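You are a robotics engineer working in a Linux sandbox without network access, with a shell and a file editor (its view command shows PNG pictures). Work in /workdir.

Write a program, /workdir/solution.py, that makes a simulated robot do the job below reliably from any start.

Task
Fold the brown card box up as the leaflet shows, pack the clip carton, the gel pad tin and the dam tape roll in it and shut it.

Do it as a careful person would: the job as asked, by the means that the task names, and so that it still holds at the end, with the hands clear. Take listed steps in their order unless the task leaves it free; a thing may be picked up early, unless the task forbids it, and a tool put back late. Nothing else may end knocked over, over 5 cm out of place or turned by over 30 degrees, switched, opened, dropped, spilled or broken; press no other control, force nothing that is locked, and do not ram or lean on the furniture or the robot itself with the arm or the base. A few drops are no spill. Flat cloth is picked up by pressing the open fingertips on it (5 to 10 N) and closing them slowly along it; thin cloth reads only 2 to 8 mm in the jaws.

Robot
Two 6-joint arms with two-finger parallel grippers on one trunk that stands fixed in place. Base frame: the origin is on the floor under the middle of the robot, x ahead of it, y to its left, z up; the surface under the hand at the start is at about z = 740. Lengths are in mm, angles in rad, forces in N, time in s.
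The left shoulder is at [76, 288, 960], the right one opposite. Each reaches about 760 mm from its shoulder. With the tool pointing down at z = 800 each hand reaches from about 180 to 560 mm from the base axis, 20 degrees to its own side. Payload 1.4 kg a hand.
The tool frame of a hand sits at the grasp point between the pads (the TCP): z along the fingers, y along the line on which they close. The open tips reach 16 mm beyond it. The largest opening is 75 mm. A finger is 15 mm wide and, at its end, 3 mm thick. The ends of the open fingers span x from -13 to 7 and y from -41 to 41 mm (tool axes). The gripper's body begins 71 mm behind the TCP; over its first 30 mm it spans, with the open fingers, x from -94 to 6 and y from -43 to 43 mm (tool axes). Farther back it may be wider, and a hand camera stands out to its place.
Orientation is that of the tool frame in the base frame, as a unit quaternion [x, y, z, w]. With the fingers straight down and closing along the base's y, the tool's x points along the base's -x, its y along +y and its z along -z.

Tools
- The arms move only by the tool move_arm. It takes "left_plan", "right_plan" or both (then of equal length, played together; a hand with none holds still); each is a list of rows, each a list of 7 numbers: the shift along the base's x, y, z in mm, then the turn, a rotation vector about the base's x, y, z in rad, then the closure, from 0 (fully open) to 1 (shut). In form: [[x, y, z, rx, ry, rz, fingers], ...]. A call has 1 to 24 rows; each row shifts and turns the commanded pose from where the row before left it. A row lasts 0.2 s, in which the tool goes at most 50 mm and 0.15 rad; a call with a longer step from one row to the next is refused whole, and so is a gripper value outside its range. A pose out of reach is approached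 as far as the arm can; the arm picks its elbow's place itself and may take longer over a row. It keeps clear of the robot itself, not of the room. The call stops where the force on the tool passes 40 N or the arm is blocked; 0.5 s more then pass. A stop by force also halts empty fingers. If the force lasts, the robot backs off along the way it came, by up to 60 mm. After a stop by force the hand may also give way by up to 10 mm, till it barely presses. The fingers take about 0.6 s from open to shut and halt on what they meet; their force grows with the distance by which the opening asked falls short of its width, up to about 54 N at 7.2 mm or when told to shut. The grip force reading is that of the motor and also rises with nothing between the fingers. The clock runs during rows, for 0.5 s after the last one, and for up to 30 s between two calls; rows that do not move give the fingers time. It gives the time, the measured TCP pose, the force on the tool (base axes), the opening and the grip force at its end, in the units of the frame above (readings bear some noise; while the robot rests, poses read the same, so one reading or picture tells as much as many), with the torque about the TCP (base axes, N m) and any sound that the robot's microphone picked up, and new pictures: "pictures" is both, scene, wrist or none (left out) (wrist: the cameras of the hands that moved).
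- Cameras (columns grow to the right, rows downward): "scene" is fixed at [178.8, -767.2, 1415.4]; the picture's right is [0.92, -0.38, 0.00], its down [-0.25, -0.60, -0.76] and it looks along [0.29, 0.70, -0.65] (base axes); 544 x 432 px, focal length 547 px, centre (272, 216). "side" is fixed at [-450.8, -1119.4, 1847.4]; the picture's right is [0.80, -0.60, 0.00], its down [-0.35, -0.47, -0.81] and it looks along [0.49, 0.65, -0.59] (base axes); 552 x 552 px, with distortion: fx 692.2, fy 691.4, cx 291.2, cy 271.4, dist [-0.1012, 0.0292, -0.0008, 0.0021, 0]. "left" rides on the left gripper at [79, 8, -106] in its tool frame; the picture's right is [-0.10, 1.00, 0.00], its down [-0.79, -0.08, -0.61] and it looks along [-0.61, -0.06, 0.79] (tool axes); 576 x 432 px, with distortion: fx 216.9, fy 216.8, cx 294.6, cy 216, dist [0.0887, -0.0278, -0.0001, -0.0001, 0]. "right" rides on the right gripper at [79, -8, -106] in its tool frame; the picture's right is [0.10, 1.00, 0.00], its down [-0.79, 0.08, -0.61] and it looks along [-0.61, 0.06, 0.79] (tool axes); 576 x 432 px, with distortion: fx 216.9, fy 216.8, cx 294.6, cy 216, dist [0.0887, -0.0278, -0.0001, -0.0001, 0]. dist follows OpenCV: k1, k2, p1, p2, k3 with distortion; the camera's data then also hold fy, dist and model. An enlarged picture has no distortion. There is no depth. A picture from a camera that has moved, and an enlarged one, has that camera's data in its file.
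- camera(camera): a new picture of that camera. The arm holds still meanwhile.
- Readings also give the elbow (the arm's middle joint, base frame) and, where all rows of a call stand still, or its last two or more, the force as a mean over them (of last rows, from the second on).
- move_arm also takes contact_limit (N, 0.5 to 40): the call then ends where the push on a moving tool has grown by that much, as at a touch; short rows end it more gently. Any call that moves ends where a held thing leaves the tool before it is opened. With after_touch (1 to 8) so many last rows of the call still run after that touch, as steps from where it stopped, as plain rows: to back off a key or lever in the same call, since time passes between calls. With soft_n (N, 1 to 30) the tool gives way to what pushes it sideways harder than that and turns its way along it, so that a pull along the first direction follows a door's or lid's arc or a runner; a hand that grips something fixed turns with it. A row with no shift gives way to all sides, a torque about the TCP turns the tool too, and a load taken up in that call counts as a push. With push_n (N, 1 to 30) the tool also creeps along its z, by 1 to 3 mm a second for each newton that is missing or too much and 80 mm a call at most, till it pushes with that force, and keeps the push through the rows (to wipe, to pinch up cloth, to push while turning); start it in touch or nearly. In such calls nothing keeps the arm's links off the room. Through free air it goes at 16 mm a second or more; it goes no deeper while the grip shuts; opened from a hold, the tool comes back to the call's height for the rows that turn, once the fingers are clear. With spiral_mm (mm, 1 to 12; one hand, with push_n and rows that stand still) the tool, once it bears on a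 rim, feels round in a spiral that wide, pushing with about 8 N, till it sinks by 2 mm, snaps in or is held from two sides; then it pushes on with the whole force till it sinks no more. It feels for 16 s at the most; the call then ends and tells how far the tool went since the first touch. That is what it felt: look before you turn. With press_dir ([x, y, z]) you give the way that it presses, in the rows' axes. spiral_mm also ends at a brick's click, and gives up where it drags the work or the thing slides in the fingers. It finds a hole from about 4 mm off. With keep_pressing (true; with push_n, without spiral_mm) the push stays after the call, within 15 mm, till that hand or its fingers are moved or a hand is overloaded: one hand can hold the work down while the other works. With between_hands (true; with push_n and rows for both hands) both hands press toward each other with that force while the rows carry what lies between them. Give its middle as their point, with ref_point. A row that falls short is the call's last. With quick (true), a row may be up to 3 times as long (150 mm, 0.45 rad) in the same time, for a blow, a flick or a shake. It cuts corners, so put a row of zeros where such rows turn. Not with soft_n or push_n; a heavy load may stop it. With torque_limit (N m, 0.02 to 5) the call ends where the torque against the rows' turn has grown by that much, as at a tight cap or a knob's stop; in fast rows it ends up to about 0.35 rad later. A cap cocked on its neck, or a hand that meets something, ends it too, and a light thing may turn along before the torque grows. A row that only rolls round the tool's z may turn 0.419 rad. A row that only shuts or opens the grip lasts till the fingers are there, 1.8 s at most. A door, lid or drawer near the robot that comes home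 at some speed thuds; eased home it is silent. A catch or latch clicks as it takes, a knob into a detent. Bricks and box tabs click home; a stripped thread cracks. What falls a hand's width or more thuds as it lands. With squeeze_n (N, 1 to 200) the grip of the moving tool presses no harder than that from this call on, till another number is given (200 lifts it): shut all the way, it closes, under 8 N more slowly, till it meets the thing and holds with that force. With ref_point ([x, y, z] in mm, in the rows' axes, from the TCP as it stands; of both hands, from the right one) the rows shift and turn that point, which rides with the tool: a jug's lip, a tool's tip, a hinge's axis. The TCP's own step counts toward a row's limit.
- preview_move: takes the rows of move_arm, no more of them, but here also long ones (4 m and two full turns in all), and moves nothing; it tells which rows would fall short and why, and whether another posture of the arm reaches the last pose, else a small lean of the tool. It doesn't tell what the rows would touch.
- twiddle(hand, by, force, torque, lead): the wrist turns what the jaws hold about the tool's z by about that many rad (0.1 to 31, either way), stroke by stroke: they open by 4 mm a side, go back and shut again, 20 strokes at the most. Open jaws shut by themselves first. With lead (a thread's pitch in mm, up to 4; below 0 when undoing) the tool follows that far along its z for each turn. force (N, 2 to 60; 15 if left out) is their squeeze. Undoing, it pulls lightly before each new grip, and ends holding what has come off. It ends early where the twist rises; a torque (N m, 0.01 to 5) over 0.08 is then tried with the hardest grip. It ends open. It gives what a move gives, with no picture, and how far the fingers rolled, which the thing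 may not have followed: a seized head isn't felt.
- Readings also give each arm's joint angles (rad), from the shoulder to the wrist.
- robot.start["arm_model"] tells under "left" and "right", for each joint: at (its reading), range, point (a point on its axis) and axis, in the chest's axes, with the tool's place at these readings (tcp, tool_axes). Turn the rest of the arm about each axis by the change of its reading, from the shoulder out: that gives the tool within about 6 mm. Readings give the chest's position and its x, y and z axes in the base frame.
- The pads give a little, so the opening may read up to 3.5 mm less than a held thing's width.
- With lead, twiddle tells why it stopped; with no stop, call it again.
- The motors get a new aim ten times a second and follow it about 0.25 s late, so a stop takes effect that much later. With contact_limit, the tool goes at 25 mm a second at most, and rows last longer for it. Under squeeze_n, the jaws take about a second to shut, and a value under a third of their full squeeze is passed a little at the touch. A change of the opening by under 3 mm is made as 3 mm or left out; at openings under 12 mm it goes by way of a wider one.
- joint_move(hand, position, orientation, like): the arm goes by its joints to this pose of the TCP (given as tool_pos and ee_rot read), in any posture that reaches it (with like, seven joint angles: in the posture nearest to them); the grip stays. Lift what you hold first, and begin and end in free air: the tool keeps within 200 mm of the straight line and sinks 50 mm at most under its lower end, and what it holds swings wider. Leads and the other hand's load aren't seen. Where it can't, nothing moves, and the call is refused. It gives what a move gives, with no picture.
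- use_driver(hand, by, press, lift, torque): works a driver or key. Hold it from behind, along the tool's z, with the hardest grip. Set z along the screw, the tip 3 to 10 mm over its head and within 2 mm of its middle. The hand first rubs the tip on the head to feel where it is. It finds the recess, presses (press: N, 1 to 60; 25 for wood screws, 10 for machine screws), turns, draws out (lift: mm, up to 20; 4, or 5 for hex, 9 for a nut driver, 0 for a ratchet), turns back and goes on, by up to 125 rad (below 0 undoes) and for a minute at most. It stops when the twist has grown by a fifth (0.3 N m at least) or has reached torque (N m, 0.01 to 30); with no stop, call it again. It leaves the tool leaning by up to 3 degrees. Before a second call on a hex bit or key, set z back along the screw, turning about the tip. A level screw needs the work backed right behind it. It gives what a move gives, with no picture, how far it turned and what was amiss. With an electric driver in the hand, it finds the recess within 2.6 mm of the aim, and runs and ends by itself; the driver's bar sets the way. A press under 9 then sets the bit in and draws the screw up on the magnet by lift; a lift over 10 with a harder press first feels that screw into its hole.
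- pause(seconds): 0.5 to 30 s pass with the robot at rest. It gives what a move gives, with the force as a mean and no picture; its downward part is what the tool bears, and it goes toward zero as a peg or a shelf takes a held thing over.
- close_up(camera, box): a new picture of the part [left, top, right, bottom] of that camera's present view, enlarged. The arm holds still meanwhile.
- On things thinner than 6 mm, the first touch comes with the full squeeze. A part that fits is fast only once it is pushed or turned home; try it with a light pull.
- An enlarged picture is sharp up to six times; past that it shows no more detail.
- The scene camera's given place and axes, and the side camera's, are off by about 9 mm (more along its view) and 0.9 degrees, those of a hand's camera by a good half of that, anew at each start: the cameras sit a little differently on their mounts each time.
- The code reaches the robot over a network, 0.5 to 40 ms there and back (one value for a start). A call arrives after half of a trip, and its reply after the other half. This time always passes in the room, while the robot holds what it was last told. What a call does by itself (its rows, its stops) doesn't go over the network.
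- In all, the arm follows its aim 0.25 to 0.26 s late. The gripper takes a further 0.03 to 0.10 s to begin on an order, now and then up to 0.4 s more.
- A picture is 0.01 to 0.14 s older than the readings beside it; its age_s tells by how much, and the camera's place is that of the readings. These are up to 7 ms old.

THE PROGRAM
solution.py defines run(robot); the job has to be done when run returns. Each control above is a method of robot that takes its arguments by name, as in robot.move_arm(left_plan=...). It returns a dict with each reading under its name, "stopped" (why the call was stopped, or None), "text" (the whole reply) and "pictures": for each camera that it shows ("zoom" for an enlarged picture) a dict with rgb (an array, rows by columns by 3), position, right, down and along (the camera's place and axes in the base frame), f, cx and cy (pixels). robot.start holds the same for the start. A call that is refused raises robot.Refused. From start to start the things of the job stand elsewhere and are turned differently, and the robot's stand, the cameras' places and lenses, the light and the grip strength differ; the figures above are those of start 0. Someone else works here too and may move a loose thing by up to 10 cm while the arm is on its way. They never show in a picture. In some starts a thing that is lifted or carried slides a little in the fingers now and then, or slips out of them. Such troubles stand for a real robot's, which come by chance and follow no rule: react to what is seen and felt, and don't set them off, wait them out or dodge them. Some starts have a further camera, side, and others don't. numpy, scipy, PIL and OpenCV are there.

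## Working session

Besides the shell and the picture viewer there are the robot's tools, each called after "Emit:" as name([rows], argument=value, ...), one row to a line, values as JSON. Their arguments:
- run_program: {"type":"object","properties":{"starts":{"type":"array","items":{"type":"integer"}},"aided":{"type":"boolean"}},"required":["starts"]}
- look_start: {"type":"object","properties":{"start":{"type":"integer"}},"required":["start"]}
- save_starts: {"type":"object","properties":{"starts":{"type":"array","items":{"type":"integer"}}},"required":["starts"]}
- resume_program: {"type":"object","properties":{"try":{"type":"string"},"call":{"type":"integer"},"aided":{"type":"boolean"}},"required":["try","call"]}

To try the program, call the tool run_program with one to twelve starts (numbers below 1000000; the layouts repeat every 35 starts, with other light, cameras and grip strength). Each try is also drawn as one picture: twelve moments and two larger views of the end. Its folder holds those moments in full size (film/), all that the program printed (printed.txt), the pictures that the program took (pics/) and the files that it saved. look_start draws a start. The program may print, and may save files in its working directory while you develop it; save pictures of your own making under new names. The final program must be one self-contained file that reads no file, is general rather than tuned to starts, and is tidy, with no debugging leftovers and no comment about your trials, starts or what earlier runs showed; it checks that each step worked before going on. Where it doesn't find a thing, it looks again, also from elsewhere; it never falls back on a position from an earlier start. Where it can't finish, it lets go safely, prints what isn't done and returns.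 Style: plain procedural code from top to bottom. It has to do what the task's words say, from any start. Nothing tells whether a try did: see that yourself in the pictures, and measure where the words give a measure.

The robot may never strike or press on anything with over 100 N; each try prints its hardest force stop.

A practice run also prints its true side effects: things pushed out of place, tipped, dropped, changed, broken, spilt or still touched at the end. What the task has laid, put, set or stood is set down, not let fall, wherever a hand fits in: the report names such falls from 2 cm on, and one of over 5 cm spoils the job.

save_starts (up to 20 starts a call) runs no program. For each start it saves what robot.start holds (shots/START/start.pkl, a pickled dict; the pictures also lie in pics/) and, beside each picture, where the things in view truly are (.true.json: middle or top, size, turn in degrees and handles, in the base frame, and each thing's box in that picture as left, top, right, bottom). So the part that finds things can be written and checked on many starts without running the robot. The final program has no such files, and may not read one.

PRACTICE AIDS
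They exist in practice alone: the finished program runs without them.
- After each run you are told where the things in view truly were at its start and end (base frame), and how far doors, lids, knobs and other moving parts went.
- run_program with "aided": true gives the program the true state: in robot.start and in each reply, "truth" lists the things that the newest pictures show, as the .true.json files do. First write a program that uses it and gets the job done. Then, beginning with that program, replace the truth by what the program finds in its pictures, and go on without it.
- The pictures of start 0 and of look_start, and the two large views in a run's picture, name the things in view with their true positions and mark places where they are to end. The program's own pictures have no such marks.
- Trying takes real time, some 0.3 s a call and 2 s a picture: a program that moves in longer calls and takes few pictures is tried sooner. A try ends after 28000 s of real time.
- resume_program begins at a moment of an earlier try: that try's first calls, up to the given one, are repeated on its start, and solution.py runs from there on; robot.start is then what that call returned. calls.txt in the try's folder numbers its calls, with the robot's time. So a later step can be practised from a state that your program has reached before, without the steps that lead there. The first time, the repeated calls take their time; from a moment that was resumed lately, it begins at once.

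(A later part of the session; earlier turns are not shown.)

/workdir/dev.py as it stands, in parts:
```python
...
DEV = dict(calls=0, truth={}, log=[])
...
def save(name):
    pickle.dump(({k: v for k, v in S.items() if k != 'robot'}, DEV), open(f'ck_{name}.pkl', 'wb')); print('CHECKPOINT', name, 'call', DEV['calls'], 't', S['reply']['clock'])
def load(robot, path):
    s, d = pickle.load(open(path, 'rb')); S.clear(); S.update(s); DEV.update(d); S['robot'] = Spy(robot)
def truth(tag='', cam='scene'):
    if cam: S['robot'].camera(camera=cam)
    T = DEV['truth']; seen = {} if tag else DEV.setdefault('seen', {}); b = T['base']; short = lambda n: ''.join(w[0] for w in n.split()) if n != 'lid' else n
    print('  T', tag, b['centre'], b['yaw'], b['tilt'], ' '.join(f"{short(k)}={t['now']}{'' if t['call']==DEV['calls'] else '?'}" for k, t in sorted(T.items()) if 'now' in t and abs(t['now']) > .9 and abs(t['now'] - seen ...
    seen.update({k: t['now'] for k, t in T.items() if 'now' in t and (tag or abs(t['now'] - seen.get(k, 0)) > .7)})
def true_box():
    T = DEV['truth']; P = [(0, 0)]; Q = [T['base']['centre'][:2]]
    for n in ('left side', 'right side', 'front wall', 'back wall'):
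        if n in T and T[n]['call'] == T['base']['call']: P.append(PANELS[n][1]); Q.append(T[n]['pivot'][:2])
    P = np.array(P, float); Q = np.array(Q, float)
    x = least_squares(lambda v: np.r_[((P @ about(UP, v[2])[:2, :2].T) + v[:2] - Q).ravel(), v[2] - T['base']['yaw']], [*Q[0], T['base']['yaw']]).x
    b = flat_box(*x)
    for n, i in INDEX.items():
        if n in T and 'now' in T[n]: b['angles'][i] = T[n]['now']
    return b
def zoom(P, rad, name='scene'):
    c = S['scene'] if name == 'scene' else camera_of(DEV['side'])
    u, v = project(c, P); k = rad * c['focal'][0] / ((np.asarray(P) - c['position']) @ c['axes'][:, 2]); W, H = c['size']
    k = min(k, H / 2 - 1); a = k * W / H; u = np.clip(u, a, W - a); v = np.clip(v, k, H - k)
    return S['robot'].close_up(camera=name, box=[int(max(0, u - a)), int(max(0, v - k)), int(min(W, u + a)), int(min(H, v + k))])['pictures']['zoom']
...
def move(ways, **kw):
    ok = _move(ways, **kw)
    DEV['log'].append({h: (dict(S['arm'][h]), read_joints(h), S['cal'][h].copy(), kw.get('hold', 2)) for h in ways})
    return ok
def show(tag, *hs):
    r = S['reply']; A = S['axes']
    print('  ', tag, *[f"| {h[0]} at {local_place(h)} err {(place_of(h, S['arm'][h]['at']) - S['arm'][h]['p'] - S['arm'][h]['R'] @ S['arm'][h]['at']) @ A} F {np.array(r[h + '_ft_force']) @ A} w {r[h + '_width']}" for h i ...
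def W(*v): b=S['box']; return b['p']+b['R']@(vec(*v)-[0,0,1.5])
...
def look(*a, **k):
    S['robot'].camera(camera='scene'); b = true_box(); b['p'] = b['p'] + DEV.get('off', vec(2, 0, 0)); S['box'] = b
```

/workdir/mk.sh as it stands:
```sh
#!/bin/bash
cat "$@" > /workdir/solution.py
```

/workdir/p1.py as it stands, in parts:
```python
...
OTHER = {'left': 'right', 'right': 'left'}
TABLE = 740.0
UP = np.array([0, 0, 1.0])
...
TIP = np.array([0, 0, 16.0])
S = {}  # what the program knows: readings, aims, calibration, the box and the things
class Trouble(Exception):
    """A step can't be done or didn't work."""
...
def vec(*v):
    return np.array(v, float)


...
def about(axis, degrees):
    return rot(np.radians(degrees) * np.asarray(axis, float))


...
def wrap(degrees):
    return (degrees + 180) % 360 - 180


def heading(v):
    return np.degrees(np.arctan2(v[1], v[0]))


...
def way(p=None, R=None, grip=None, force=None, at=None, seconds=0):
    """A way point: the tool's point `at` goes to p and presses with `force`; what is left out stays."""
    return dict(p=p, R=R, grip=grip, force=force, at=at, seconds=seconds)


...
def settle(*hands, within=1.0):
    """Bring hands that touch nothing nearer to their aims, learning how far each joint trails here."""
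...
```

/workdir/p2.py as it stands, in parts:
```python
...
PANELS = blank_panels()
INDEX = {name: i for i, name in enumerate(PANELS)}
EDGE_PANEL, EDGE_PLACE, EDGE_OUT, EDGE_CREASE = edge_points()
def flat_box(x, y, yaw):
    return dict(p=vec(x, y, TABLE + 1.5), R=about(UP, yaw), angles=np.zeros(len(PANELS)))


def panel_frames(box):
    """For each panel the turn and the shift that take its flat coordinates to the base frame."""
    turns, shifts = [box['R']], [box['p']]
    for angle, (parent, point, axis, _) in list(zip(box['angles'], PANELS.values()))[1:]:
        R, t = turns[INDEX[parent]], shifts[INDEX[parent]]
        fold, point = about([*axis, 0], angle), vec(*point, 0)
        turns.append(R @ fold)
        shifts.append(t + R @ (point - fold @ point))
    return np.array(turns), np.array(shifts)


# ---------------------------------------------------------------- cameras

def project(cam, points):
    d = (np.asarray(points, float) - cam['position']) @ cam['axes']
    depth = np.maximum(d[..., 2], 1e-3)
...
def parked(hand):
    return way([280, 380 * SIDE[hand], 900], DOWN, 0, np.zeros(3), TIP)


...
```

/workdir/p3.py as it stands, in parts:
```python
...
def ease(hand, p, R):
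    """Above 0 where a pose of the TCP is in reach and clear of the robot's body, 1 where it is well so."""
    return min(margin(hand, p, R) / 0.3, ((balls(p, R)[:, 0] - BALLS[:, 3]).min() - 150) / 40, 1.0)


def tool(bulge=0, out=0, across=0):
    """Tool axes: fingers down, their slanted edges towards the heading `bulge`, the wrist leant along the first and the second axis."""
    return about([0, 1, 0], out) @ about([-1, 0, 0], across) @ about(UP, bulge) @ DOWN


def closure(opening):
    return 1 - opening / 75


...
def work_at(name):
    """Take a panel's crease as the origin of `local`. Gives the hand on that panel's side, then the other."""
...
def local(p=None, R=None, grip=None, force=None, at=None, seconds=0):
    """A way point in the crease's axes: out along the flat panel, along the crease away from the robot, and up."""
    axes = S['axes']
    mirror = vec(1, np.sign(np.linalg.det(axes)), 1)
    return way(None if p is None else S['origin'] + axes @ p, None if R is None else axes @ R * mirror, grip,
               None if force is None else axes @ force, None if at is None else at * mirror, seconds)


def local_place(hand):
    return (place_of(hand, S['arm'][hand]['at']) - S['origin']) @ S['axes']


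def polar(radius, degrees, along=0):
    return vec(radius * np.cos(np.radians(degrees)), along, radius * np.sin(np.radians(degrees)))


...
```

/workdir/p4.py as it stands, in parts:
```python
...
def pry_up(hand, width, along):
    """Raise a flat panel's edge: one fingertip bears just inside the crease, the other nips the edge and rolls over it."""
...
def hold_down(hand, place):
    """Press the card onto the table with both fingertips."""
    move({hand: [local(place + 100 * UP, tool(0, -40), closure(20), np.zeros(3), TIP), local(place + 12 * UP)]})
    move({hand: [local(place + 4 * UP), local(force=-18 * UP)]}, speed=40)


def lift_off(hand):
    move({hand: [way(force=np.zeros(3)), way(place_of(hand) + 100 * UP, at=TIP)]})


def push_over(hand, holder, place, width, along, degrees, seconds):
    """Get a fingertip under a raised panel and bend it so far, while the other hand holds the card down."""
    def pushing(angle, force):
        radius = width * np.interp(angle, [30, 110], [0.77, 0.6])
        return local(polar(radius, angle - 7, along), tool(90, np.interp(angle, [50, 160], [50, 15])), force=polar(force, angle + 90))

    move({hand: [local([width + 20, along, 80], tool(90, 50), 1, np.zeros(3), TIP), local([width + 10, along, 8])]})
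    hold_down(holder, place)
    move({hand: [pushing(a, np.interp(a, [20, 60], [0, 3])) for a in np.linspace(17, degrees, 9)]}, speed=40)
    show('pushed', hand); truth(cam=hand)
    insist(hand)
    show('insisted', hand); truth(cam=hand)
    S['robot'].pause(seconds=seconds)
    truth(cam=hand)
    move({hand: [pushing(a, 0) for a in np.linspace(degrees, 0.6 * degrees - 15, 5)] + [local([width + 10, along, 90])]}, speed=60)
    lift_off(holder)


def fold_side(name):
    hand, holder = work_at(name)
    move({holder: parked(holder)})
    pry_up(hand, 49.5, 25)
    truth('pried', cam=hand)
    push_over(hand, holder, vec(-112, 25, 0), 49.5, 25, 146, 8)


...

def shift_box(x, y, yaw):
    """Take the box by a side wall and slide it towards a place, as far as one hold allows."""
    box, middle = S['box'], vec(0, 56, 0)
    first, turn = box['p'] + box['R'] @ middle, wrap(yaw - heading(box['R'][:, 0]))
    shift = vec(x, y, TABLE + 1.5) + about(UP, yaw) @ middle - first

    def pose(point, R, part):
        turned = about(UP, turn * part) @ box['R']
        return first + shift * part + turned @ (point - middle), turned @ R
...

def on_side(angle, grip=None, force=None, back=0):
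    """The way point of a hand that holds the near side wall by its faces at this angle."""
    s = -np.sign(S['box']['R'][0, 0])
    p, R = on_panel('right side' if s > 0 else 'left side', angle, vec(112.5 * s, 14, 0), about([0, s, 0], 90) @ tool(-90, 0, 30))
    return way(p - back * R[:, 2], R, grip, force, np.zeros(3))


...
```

View /workdir/pics/s.png

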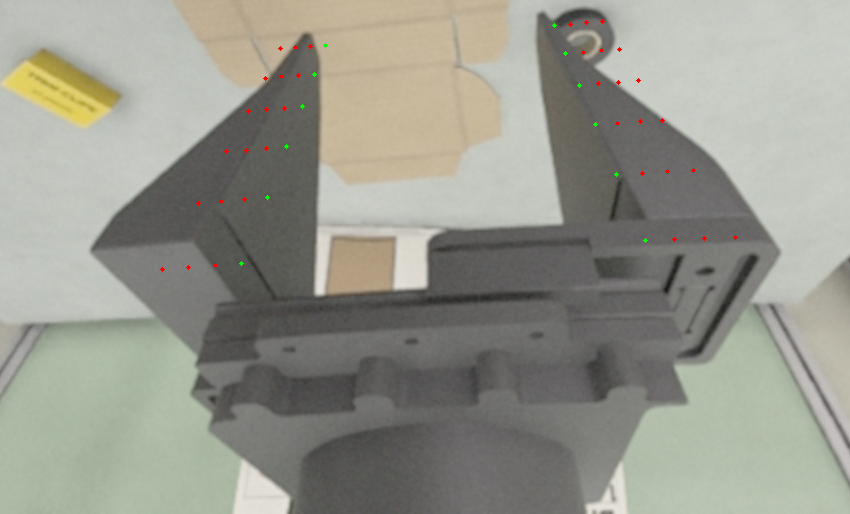

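```bash
cd /workdir && python - <<'E'
s=open('p2.py').read()
s=s.replace("angles=np.zeros(len(PANELS)))\n","angles=np.zeros(len(PANELS)))  # the base's own angle is its tilt\n")
s=s.replace('''    turns, shifts = [box['R']], [box['p']]
''','''    tilt, crease = about([-1, 0, 0], box['angles'][0]), vec(0, 69, 0)
    turns, shifts = [box['R'] @ tilt], [box['p'] + box['R'] @ (crease - tilt @ crease)]
''')
s=s.replace('''

# ---------------------------------------------------------------- cameras
''','''

def outline_points(box):
    """Points along all the panels' edges, as they are folded."""
    turns, shifts = panel_frames(box)
    return shifts[EDGE_PANEL] + np.einsum('nij,nj->ni', turns[EDGE_PANEL, :, :2], EDGE_PLACE)


# ---------------------------------------------------------------- cameras
''')
open('p2.py','w').write(s)
s=open('p3.py').read()
s=s.replace('''def tool(bulge=0''','''def clearance(p, R, opening, points):
    """About how far the nearest of some points is from the fingers, the body and the camera of a hand."""
    x, y, z = ((points - p) @ R).T
    y, up = np.abs(y), 16 - z
    finger = np.max([x - 6, (-6 - 0.6 * up - x) * 0.86, -up, up - 87, opening / 2 - y, y - opening / 2 - 3 - 0.22 * up], 0)
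    body = np.max([x - 8, -100 - x, y - 46, 78 - up, up - 220], 0)
    camera = np.max([x - 102, -x, y - 22, np.abs(up - 128) - 24], 0)
    return min(finger.min(), body.min(), camera.min())


def tool(bulge=0''')
open('p3.py','w').write(s)
s=open('p4.py').read()
i=s.index('def shift_box('); j=s.index('def on_side(')
s=s[:i]+'''def shift_box(x, y, yaw, level=False):
    """Take the box by a side wall and slide it towards a place, as far as one hold allows; a tilted tray may first be set level."""
    box, middle = S['box'], vec(0, 56, 0)
    first, turn = box['p'] + box['R'] @ middle, wrap(yaw - heading(box['R'][:, 0]))
    shift, tilt = vec(x, y, TABLE + 1.5) + about(UP, yaw) @ middle - first, box['angles'][0]

    def stages(share):
        boxes = [dict(box, angles=np.r_[angle, box['angles'][1:]]) for angle in np.linspace(tilt, 0, 5)[:5 if level else 1]]
        for part in np.linspace(0, share, 7)[1:]:
            R = about(UP, turn * part) @ box['R']
            boxes.append(dict(boxes[-1], p=first + shift * part - R @ middle, R=R))
        return boxes, [[part[0] for part in panel_frames(b)] for b in boxes]

    turned, origin = stages(0)[1][0]
    edges = (outline_points(box) - origin) @ turned
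    holds = [(vec(u, v, 30), tool(bulge, 0, lean)) for u in (-87, 87) for v in (-25, 0, 25) for bulge in (90, -90) for lean in range(-45, 46, 15)]
    holds = [(point, R) for point, R in holds if clearance(point, R, 34, edges[np.abs(edges[:, 0] - point[0]) > 5]) > 6]
    for share in (1, 0.7, 0.5, 0.3):
        boxes, frames = stages(share)
        options = [(min(min(ease(h, t + T @ point, T @ R), (T @ R)[2, 2] * -3 - 1.5) for T, t in frames) - abs(point[1]) / 1000, h, point, R)
                   for h in HANDS for point, R in holds]
        score, hand, point, R = max(options, key=lambda option: option[0])
        if score > 0.5:
            break
    else:
        raise Trouble('the box is out of reach')
    print('hold', hand, point, R[:, 2], share, score)
    poses = [(t + T @ point, T @ R) for T, t in frames]
    move({OTHER[hand]: parked(OTHER[hand])})
    move({hand: [way(poses[0][0] - 70 * poses[0][1][:, 2], poses[0][1], closure(34), np.zeros(3), np.zeros(3)), way(poses[0][0])]})
    move({hand: way(grip=1)}, hold=6, squeeze_n=25)
    move({hand: [way(*pose) for pose in poses[1:]]}, speed=100, turn=0.5)
    settle(hand)
    move({hand: [way(grip=closure(26), seconds=0.6), way(poses[-1][0] - 70 * poses[-1][1][:, 2])]}, squeeze_n=200)
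    S['box'] = boxes[-1]


'''+s[j:]
s+='''

def fold_flap():
    hand, holder = work_at('lid flap')
    move({holder: parked(holder)})
    pry_up(hand, 41.8, 0)
    truth('pried', cam=hand)
    push_over(hand, holder, vec(-70, 0, 0), 41.8, 0, 112, 7)


def fold_wing(name):
    hand, holder = work_at(name)
    move({holder: parked(holder)})
    pry_up(hand, 41.5, 190)
    truth('pried', cam=hand)
    push_over(hand, holder, vec(-107, 190, 0), 41.5, 190, 162, 7)
'''
open('p4.py','w').write(s)
s=open('dev.py').read()
i=s.index('def true_box():'); j=s.index('def zoom(')
s=s[:i]+'''def true_box():
    T = DEV['truth']; tilted = T['base']['tilt'] > 4; P, Q = ([], []) if tilted else ([(0, 0)], [T['base']['centre'][:2]])
    for n in ('back wall', 'lid', 'lid flap') if tilted else ('left side', 'right side', 'front wall', 'back wall'):
        if n in T and T[n]['call'] == T['base']['call']: P.append(PANELS[n][1]); Q.append(T[n]['pivot'][:2])
    P = np.array(P, float); Q = np.array(Q, float)
    x = least_squares(lambda v: np.r_[((P @ about(UP, v[2])[:2, :2].T) + v[:2] - Q).ravel(), v[2] - T['base']['yaw']], [*Q[0], T['base']['yaw']]).x
    b = flat_box(*x)
    for n, i in INDEX.items():
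        if n in T and 'now' in T[n]: b['angles'][i] = T[n]['now']
    if tilted: b['angles'][0] = T['back wall']['now']
    return b
'''+s[j:]
open('dev.py','w').write(s)
E
cat > x4.py <<'E'
def run(robot):
    load(robot,'/workdir/runs/053_start12/ck_back.pkl'); DEV['calls']=300
    S['box']=true_box(); S['box']['p']+=[2,0,0]
    shift_box(365,-80,0); move({h:parked(h) for h in HANDS}); b=S['box']; look(); print(b['p'],S['box']['p']); truth('shifted'); save('preflap')
    fold_flap()
    move({h:parked(h) for h in HANDS}); look(); truth('flap'); save('flap')
    shift_box(255,0,-90); move({h:parked(h) for h in HANDS}); b=S['box']; look(); print(b['p'],S['box']['p']); truth('shifted'); save('prewing')
    for n in ('left lid wing','right lid wing'): fold_wing(n); truth(n)
    move({h:parked(h) for h in HANDS}); look(); truth('wings'); zoom(W(0,150,20),200); save('wings')
E
./mk.sh p1.py p2.py p3.py p4.py dev.py x4.py; python dry.py -p; tail -1 runs/053_start12/calls.txt
```

```text
hold left [-87.   0.  30.] [ 0.   0.3 -1. ] 1 1.0
[365.  -80.  741.5] [365.  -80.  741.5]
hold right [87. 25. 30.] [ 0.   0.7 -0.7] 1 0.975
[255.   -0.  741.5] [255.   -0.  741.5]
dry ok
300 583.1 s close_up
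```

Emit:
resume_program(try="053_start12", call=300, aided=true)

```text
start 12: the program ran to its end; ended at 815 s after 113 calls; force stops 0; side effects: none; picture: runs/054_start12/film.png
truly, at the start (base frame, mm): brown card box middle [316.0, -39.0, 741.0], turned -86.0 degrees; clip carton middle [433.0, -305.0, 750.0], turned 31.0 degrees; brown card box inside top [318.0, -39.0, 743.0], turned -86.0 degrees; gel pad tin middle [323.0, -341.0, 749.0], turned -97.0 degrees; dam tape roll middle [405.0, 160.0, 749.0], turned -166.0 degrees; brown card box left side middle [308.0, 72.0, 741.0], turned to 0.0 degrees (shut 90.0, open 0.0); brown card box left front ear middle [214.0, 65.0, 741.0], turned to -0.0 degrees (shut 90.0, open 0.0); brown card box front wall middle [223.0, -46.0, 741.0], turned to -0.0 degrees (shut 90.0, open 0.0); brown card box wall top middle [195.0, -48.0, 741.0], turned to -0.0 degrees (shut 90.0, open 0.0); brown card box inner wall middle [168.0, -50.0, 741.0], turned to -0.0 degrees (shut 90.0, open 0.0); brown card box left back ear middle [401.0, 78.0, 741.0], turned to 0.0 degrees (shut 90.0, open 0.0); brown card box back wall middle [410.0, -33.0, 741.0], turned to -0.0 degrees (shut 90.0, open 0.0); brown card box right side middle [324.0, -150.0, 741.0], turned to 0.0 degrees (shut 90.0, open 0.0); brown card box right front ear middle [229.0, -157.0, 741.0], turned to -0.0 degrees (shut 90.0, open 0.0); brown card box left lid wing middle [494.0, 74.0, 741.0], turned to 0.0 degrees (shut 90.0, open 0.0); brown card box right back ear middle [417.0, -143.0, 741.0], turned to 0.0 degrees (shut 90.0, open 0.0)
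truly, at the end (base frame, mm): brown card box middle [272.0, 3.0, 783.0], turned -90.0 degrees; clip carton middle [433.0, -309.0, 750.0], turned 27.0 degrees; brown card box inside top [274.0, 3.0, 783.0], turned -90.0 degrees; gel pad tin middle [323.0, -341.0, 749.0], turned -97.0 degrees; dam tape roll middle [231.0, 260.0, 749.0], turned 80.0 degrees; brown card box left side middle [286.0, 90.0, 802.0], turned to 90.0 degrees (shut 90.0, open 0.0); brown card box right side middle [287.0, -83.0, 802.0], turned to 89.1 degrees (shut 90.0, open 0.0); brown card box left back ear middle [338.0, 63.0, 763.0], turned to 90.3 degrees (shut 90.0, open 0.0); brown card box right back ear middle [341.0, -56.0, 762.0], turned to 85.1 degrees (shut 90.0, open 0.0); brown card box left lid wing middle [443.0, 96.0, 757.0], turned to 58.1 degrees (shut 90.0, open 0.0); brown card box right lid wing middle [444.0, -88.0, 756.0], turned to 54.0 degrees (shut 90.0, open 0.0); brown card box wall top middle [248.0, 3.0, 861.0], turned to 89.0 degrees (shut 90.0, open 0.0); brown card box front wall middle [231.0, 3.0, 844.0], turned to 89.4 degrees (shut 90.0, open 0.0); brown card box inner wall middle [237.0, 3.0, 840.0], turned to 90.2 degrees (shut 90.0, open 0.0); brown card box back wall middle [352.0, 4.0, 741.0], turned to 36.6 degrees (shut 90.0, open 0.0); brown card box lid middle [440.0, 5.0, 742.0], turned to -0.0 degrees (shut 90.0, open 0.0)
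truly, parts that move: brown card box left side turns from 90 (shut) to 0 (open) degrees: 0 at the start, 0 to 91.1 on the way, 90 at the end; brown card box left front ear turns from 90 (shut) to 0 (open) degrees: -0 at the start, -0 to -0 on the way, -0 at the end; brown card box front wall turns from 90 (shut) to 0 (open) degrees: -0 at the start, -0 to 90.5 on the way, 89.4 at the end; brown card box wall top turns from 90 (shut) to 0 (open) degrees: -0 at the start, -0 to 90.5 on the way, 89 at the end; brown card box inner wall turns from 90 (shut) to 0 (open) degrees: -0 at the start, -0 to 90.2 on the way, 90.2 at the end; brown card box left back ear turns from 90 (shut) to 0 (open) degrees: 0 at the start, 0 to 154.1 on the way, 90.3 at the end; brown card box back wall turns from 90 (shut) to 0 (open) degrees: -0 at the start, -0.7 to 88.8 on the way, 36.6 at the end; brown card box right side turns from 90 (shut) to 0 (open) degrees: 0 at the start, 0 to 90.2 on the way, 89.1 at the end
hold left [-87.   0.  30.] [ 0.   0.3 -1. ] 1 1.0
[365.  -80.  741.5] [362.3 -82.3 741.5]
  T shifted [360.0, -82.0, 741.0] 0.0 0 bw=42.0? fw=89.4 iw=90.0 lbe=90.6 lfe=89.6? ls=90.2 rbe=85.5? rfe=89.6 rs=89.2 wt=89.2
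CHECKPOINT preflap call 312 t 605.1
  T pried [370.0, -204.0, 752.0] 0.0 8 bw=38.0 fw=89.4 iw=90.0 lbe=90.5 lfe=89.6? ls=90.2 rbe=85.4? rfe=89.6? rs=89.2 wt=89.2
   pushed | l at [-15.4   0.3  24.6] err [-8.9  0.3  0.4] F [ 0.9 -0.7 -3. ] w 0.0 gap 48
  T  [373.0, -208.0, 782.0] 0.0 36 bw=36.6 lid=-1.2 rbe=85.3
   insisted | l at [-6.5 -0.7 23.1] err [-0.  -0.7 -1.1] F [ 0.1 -1.2 -2.4] w 0.0 gap 56
  T  [373.0, -208.0, 782.0] 0.0 36 
  T  [373.0, -208.0, 782.0] 0.0 36 
  T flap [372.0, -224.0, 754.0] 1.0 10 bw=37.0 fw=89.4 iw=90.0 lbe=90.4 lfe=89.6? ls=90.2 lid=-1.3 rbe=85.3 rfe=89.6? rs=89.2 wt=89.2
CHECKPOINT flap call 341 t 664.9
hold right [87.  0. 30.] [ 0.   0.5 -0.9] 1 1.0
[255.   -0.  741.5] [257.2   0.4 741.5]
  T shifted [255.0, 0.0, 741.0] -90.0 0 bw=37.3 fw=89.4 iw=90.1 lbe=90.4 lfe=89.6? ls=90.2 lid=-1.2 rbe=85.3 rfe=89.6? rs=89.2 wt=89.1
CHECKPOINT prewing call 353 t 688.7
  T pried [270.0, 2.0, 783.0] -91.0 37 bw=36.9 fw=89.4 iw=90.1 lbe=90.4 lfe=89.6? llw=14.3 ls=90.1 rbe=85.2 rfe=89.6? rs=89.2? wt=89.1
   pushed | l at [ -1.  190.9   5.4] err [21.6  0.9 -5.1] F [ 7.7 -6.5  4. ] w 0.0 gap 68
  T  [271.0, 3.0, 783.0] -91.0 37 llw=92.2
   insisted | l at [ -2.5 190.5   5.6] err [20.   0.5 -4.9] F [19.3 -8.2 -0.2] w 0.0 gap 65
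  T  [271.0, 3.0, 783.0] -91.0 37 llw=95.2
  T  [271.0, 3.0, 783.0] -91.0 37 llw=101.2
  T left lid wing [271.0, 3.0, 783.0] -91.0 37 bw=36.7 fw=89.4? iw=90.1 lbe=90.4 lfe=89.6? llw=58.2 ls=90.1 rbe=85.2 rfe=89.6? rs=89.2 wt=89.1
  T pried [271.0, 2.0, 783.0] -90.0 37 bw=36.7 fw=89.4 iw=90.1 lbe=90.3 lfe=89.6? llw=58.1 ls=90.1? rbe=85.2 rfe=89.6? rlw=16.5 rs=89.1 wt=89.0
   pushed | r at [ -0.4 186.   -1.6] err [ 22.2  -4.  -12.1] F [ 9.2 -6.4  4.2] w 0.0 gap 73
  T  [271.0, 3.0, 783.0] -90.0 37 llw=58.1 rlw=92.3
   insisted | r at [ -2.1 187.9  -1.2] err [ 20.5  -2.1 -11.7] F [16.5 -4.4 -3.1] w 0.0 gap 70
  T  [271.0, 3.0, 783.0] -90.0 37 
  T  [272.0, 3.0, 783.0] -90.0 37 ls=90.0
  T right lid wing [272.0, 3.0, 783.0] -90.0 37 bw=36.6 fw=89.4? iw=90.2 lbe=90.3 lfe=89.6? llw=58.1 ls=90.0 rbe=85.1 rfe=89.6? rlw=54.0 rs=89.1 wt=89.0
  T wings [272.0, 3.0, 783.0] -90.0 37 bw=36.6 fw=89.4 iw=90.2 lbe=90.3 lfe=89.6? llw=58.1 ls=90.0 rbe=85.1 rfe=89.6? rlw=54.0 rs=89.1 wt=89.0
CHECKPOINT wings call 413 t 814.6
```

View /workdir/runs/054_start12/film.png

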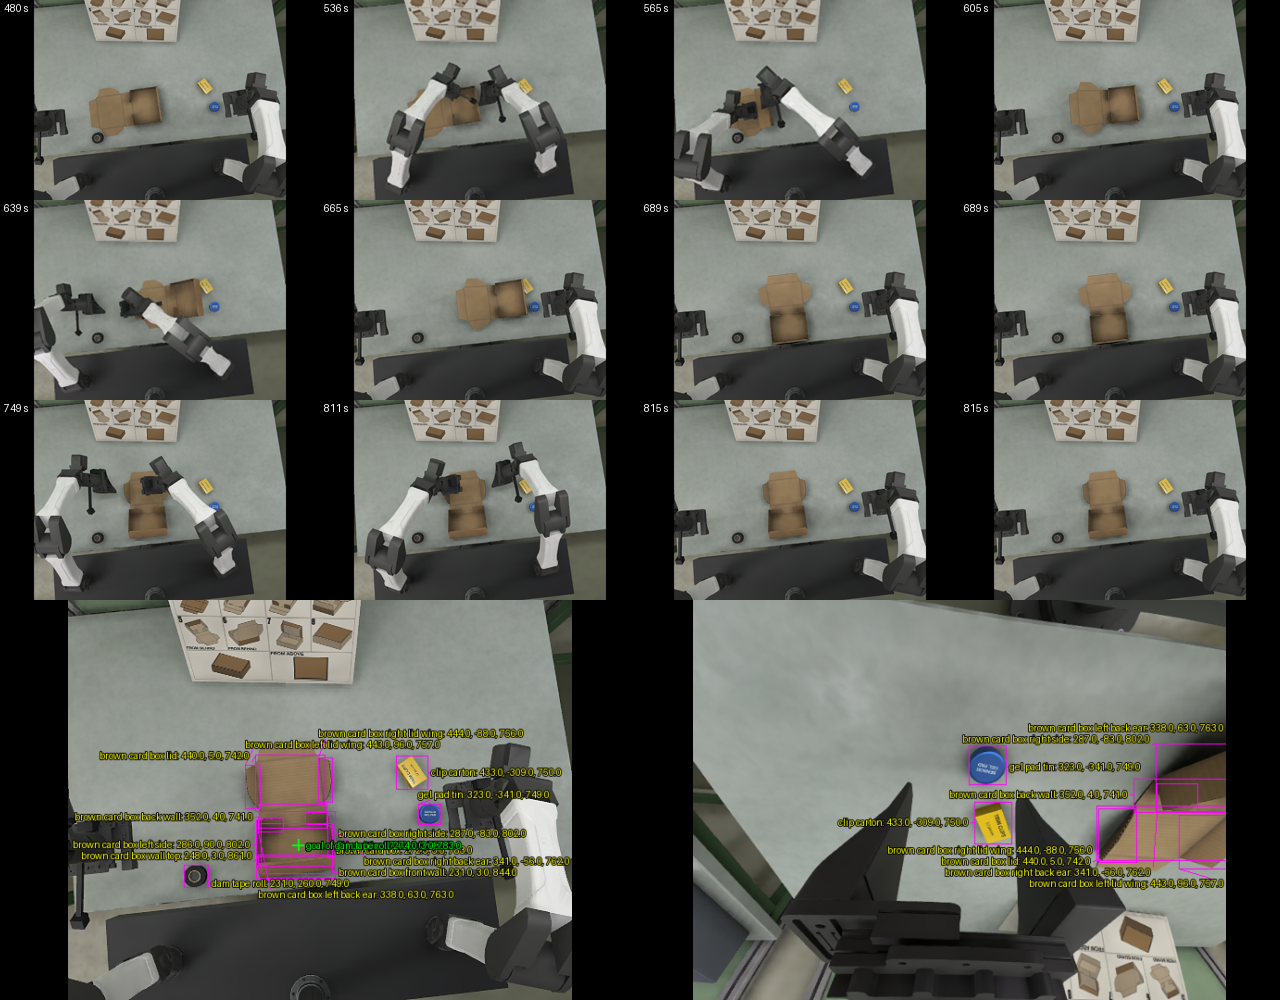

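```bash
cd /workdir && sed -n 300,316p runs/054_start12/calls.txt; python - <<'E'
import pickle,numpy as np
np.set_printoptions(precision=1,suppress=True)
S,D=pickle.load(open('runs/054_start12/ck_preflap.pkl','rb'))
for l in D['log'][-8:]:
    for h,(a,q,c,hold) in l.items(): print(h,a['p'],a['R'][:,2],a['grip'])
print(D['truth']['base'],D['truth']['back wall'],D['truth']['lid'])
E
```

```text
300 583.1 s close_up
301 584.9 s move_arm
302 589.1 s move_arm
303 592.4 s move_arm
304 594.5 s move_arm
305 595.6 s move_arm
306 596.8 s move_arm
307 597.9 s move_arm
308 599.0 s move_arm
309 601.3 s move_arm
310 605.1 s move_arm
311 605.1 s camera
312 605.1 s camera
313 606.3 s move_arm
314 608.9 s move_arm
315 610.0 s move_arm
316 611.1 s move_arm
left [278.1  45.9 810.6] [ 0.  -0.5 -0.9] 1.0
left [278.  -40.8 810.6] [ 0.  -0.5 -0.9] 1.0
left [278.  -40.8 810.6] [ 0.  -0.5 -0.9] 1.0
left [278.  -40.8 810.6] [ 0.  -0.5 -0.9] 1.0
left [278.  -40.8 810.6] [ 0.  -0.5 -0.9] 1.0
left [278.  -40.8 810.6] [ 0.  -0.5 -0.9] 1.0
left [278.   -7.7 872.3] [ 0.  -0.5 -0.9] 0.6533333333333333
left [280. 380. 916.] [-0. -0. -1.] 0.0
right [ 280. -380.  916.] [-0.  0. -1.] 0.0
{'name': 'brown card box', 'centre': [360.0, -82.0, 741.0], 'size': [173.0, 138.0, 3.0], 'yaw': 0.0, 'tilt': 0, 'foot_top_z': [740.0, 743.0], 'call': 312} {'name': 'brown card box back wall', 'centre': [361.0, 4.0, 758.0], 'moves': 'turns', 'axis': [1.0, 0.0, 0.0], 'pivot': [361.0, -14.0, 741.0], 'now': 42.0, 'shut_open': [90.0, 0.0], 'call': 309} {'name': 'brown card box lid', 'centre': [361.0, 76.0, 811.0], 'moves': 'turns', 'axis': [1.0, 0.0, 0.0], 'pivot': [360.0, 25.0, 772.0], 'now': -0.9, 'shut_open': [90.0, 0.0], 'call': 312}
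```

```bash
cd /workdir && python - <<'E'
s=open('p4.py').read()
s=s.replace('''    move({hand: way(grip=1)}, hold=6, squeeze_n=25)
    move({hand: [way(*pose) for pose in poses[1:]]}, speed=100, turn=0.5)
    settle(hand)
    move({hand: [way(grip=closure(26), seconds=0.6), way(poses[-1][0] - 70 * poses[-1][1][:, 2])]}, squeeze_n=200)
''','''    truth(cam=None)
    move({hand: way(grip=1)}, hold=6, squeeze_n=25); truth(cam=None)
    move({hand: [way(*pose) for pose in poses[1:]]}, speed=100, turn=0.5); truth(cam=None)
    settle(hand); truth(cam=None)
    move({hand: way(grip=closure(26), seconds=0.6)}, squeeze_n=200); truth(cam=None)
    move({hand: way(poses[-1][0] - 70 * poses[-1][1][:, 2])}); truth(cam=None)
''')
i=s.index('def push_over('); j=s.index('def fold_side(')
s=s[:i]+'''def push_over(hand, holder, place, width, along, degrees, seconds):
    """Get a fingertip under a raised panel and bend it so far, while the other hand holds the card down."""
    def pushing(angle, force):
        radius = width * np.interp(angle, [30, 110], [0.77, 0.68])
        return local(polar(radius, angle - 7, along), tool(90, np.interp(angle, [50, 160], [50, 15])), force=polar(force, angle + 90))

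    move({hand: [local([width + 20, along, 80], tool(90, 50), 1, np.zeros(3), TIP), local([width + 10, along, 8])]})
    hold_down(holder, place)
    move({hand: [pushing(a, np.interp(a, [20, 60], [0, 2.5])) for a in (17, 32, 47, 62)]}, speed=40)
    force = 2.5
    for angle in [*np.arange(80, degrees, 16), degrees, degrees, degrees]:
        move({hand: pushing(angle, force + 0.3)}, speed=40)
        x, _, z = local_place(hand)
        short = angle - 7 - heading([x, z])
        force = np.clip(force + 0.15 * short, 1, 10)
        show((angle, round(short), round(force, 1)), hand); truth(cam=None)
        if angle == degrees and abs(short) < 3:
            break
    S['robot'].pause(seconds=seconds)
    truth(cam=hand)
    move({hand: [pushing(a, 0) for a in np.linspace(degrees, 0.6 * degrees - 15, 5)] + [local([width + 10, along, 90])]}, speed=60)
    lift_off(holder)


'''+s[j:]
s=s.replace("41.5, 190, 162, 7)","41.5, 190, 155, 7)")
open('p4.py','w').write(s)
E
cat > x4.py <<'E'
def run(robot):
    load(robot,'/workdir/runs/053_start12/ck_back.pkl'); DEV['calls']=300
    S['box']=true_box(); S['box']['p']+=[2,0,0]; robot.camera(camera='scene'); DEV['calls']+=1
    shift_box(365,-80,0); move({h:parked(h) for h in HANDS}); b=S['box']; look(); print(b['p'],S['box']['p']); truth('shifted'); save('preflap')
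    if S['box']['angles'][0]<20: return
    fold_flap()
    move({h:parked(h) for h in HANDS}); look(); truth('flap'); save('flap')
E
./mk.sh p1.py p2.py p3.py p4.py dev.py x4.py
```

```text
(no output)
```

Emit:
resume_program(try="053_start12", call=300, aided=true)

```text
start 12: the program ran to its end; ended at 669 s after 43 calls; force stops 0; side effects: none; picture: runs/055_start12/film.png
truly, at the start (base frame, mm): brown card box middle [316.0, -39.0, 741.0], turned -86.0 degrees; clip carton middle [433.0, -305.0, 750.0], turned 31.0 degrees; brown card box inside top [318.0, -39.0, 743.0], turned -86.0 degrees; gel pad tin middle [323.0, -341.0, 749.0], turned -97.0 degrees; dam tape roll middle [405.0, 160.0, 749.0], turned -166.0 degrees; brown card box left side middle [308.0, 72.0, 741.0], turned to 0.0 degrees (shut 90.0, open 0.0); brown card box left front ear middle [214.0, 65.0, 741.0], turned to -0.0 degrees (shut 90.0, open 0.0); brown card box front wall middle [223.0, -46.0, 741.0], turned to -0.0 degrees (shut 90.0, open 0.0); brown card box wall top middle [195.0, -48.0, 741.0], turned to -0.0 degrees (shut 90.0, open 0.0); brown card box inner wall middle [168.0, -50.0, 741.0], turned to -0.0 degrees (shut 90.0, open 0.0); brown card box left back ear middle [401.0, 78.0, 741.0], turned to 0.0 degrees (shut 90.0, open 0.0); brown card box back wall middle [410.0, -33.0, 741.0], turned to -0.0 degrees (shut 90.0, open 0.0); brown card box right side middle [324.0, -150.0, 741.0], turned to 0.0 degrees (shut 90.0, open 0.0); brown card box right front ear middle [229.0, -157.0, 741.0], turned to -0.0 degrees (shut 90.0, open 0.0); brown card box left lid wing middle [494.0, 74.0, 741.0], turned to 0.0 degrees (shut 90.0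, open 0.0); brown card box right back ear middle [417.0, -143.0, 741.0], turned to 0.0 degrees (shut 90.0, open 0.0)
truly, at the end (base frame, mm): brown card box middle [416.0, -36.0, 741.0], turned 1.0 degrees; clip carton middle [433.0, -305.0, 750.0], turned 31.0 degrees; brown card box inside top [416.0, -34.0, 743.0], turned 1.0 degrees; gel pad tin middle [323.0, -341.0, 749.0], turned -97.0 degrees; dam tape roll middle [231.0, 260.0, 749.0], turned 80.0 degrees; brown card box lid flap middle [413.0, 161.0, 886.0], turned to 24.0 degrees (shut 90.0, open 0.0); brown card box left lid wing middle [313.0, 116.0, 819.0], turned to 0.3 degrees (shut 90.0, open 0.0); brown card box lid middle [414.0, 116.0, 817.0], turned to 18.9 degrees (shut 90.0, open 0.0); brown card box wall top middle [417.0, -102.0, 791.0], turned to 88.1 degrees (shut 90.0, open 0.0); brown card box front wall middle [418.0, -105.0, 766.0], turned to 89.4 degrees (shut 90.0, open 0.0); brown card box inner wall middle [417.0, -98.0, 767.0], turned to 91.1 degrees (shut 90.0, open 0.0); brown card box right lid wing middle [514.0, 119.0, 819.0], turned to 0.3 degrees (shut 90.0, open 0.0); brown card box left side middle [330.0, -37.0, 766.0], turned to 90.0 degrees (shut 90.0, open 0.0); brown card box back wall middle [415.0, 54.0, 754.0], turned to 31.7 degrees (shut 90.0, open 0.0); brown card box left back ear middle [356.0, 28.0, 766.0], turned to 91.1 degrees (shut 90.0, open 0.0); brown card box right back ear middle [475.0, 33.0, 766.0], turned to 85.6 degrees (shut 90.0, open 0.0)
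truly, parts that move: brown card box left side turns from 90 (shut) to 0 (open) degrees: 0 at the start, 0 to 90.8 on the way, 90 at the end; brown card box left front ear turns from 90 (shut) to 0 (open) degrees: -0 at the start, -0 to -0 on the way, -0 at the end; brown card box front wall turns from 90 (shut) to 0 (open) degrees: -0 at the start, -0 to 89.4 on the way, 89.4 at the end; brown card box wall top turns from 90 (shut) to 0 (open) degrees: -0 at the start, -0 to 89.3 on the way, 88.1 at the end; brown card box inner wall turns from 90 (shut) to 0 (open) degrees: -0 at the start, -0 to 91.1 on the way, 91.1 at the end; brown card box left back ear turns from 90 (shut) to 0 (open) degrees: 0 at the start, 0 to 91.4 on the way, 91.1 at the end; brown card box back wall turns from 90 (shut) to 0 (open) degrees: -0 at the start, -0 to 43.2 on the way, 31.7 at the end; brown card box right side turns from 90 (shut) to 0 (open) degrees: 0 at the start, 0 to 89.2 on the way, 89.1 at the end
hold left [-87.   0.  30.] [ 0.   0.3 -1. ] 1 1.0
  T  [364.0, 30.0, 788.0] 3.0 42 bw=42.4 rbe=85.6
  T  [362.0, 30.0, 787.0] 4.0 41 bw=41.6
  T  [362.0, -64.0, 792.0] 0.0 42 bw=40.8
  T  [361.0, -64.0, 795.0] 0.0 42 
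  T  [361.0, -67.0, 786.0] 0.0 40 
  T  [361.0, -67.0, 786.0] 0.0 40 
[365.  -80.  741.5] [362.4 -83.2 741.5]
  T shifted [361.0, -67.0, 786.0] 0.0 40 bw=40.3 fw=89.4 iw=90.0 lbe=90.5 lfe=89.6? ls=90.2 rbe=85.3? rfe=89.6? rs=89.2 wt=89.2
CHECKPOINT preflap call 314 t 605.9
  T pried [361.0, -64.0, 785.0] 0.0 39 bw=39.8 fw=89.4? iw=90.0 lbe=90.5 lfe=89.6? ls=90.1 lf=19.8 rbe=85.2 rfe=89.6? rs=89.2 wt=89.2
   (np.int64(80), 21, np.float64(5.6)) | l at [25.1  5.6 32.4] err [16.4  5.6  3.9] F [14.5  2.6  2.9] w 0.0 gap 83
  T  [411.0, -25.0, 769.0] 0.0 23 bw=23.1 iw=91.1 ls=90.0 lid=28.1 lf=45.3 wt=88.1
   (np.int64(96), 27, np.float64(9.7)) | l at [18.7  8.6 35.2] err [18.2  8.6  6.2] F [14.7  0.8  2.9] w 0.0 gap 80
  T  [412.0, -31.0, 771.0] 0.0 25 bw=24.9 lid=30.0 lf=48.5
   (112, 15, np.float64(10.0)) | l at [-0.  10.2 38.5] err [ 7.3 10.2 11. ] F [17.5 -3.8  6.6] w 0.0 gap 64
  T  [412.0, -36.0, 772.0] 0.0 27 bw=26.3 lid=40.0 lf=42.2
   (112, 15, np.float64(10.0)) | l at [-0.3 10.1 38.7] err [ 7.1 10.1 11.2] F [18.4 -1.3  6.6] w 0.0 gap 64
  T  [412.0, -36.0, 772.0] 0.0 27 
   (112, 14, np.float64(10.0)) | l at [-0.4 10.1 38.9] err [ 7.  10.1 11.4] F [17.8 -2.2  6.1] w 0.0 gap 64
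  T  [412.0, -36.0, 772.0] 0.0 27 
  T  [413.0, -36.0, 772.0] 0.0 27 
  T flap [416.0, -36.0, 741.0] 1.0 0 bw=31.7 fw=89.4 iw=91.1 lbe=91.1 lfe=89.6? ls=90.0 lid=18.9 lf=24.0 rbe=85.6 rfe=89.6? rs=89.1? wt=88.1
CHECKPOINT flap call 343 t 669.2
```

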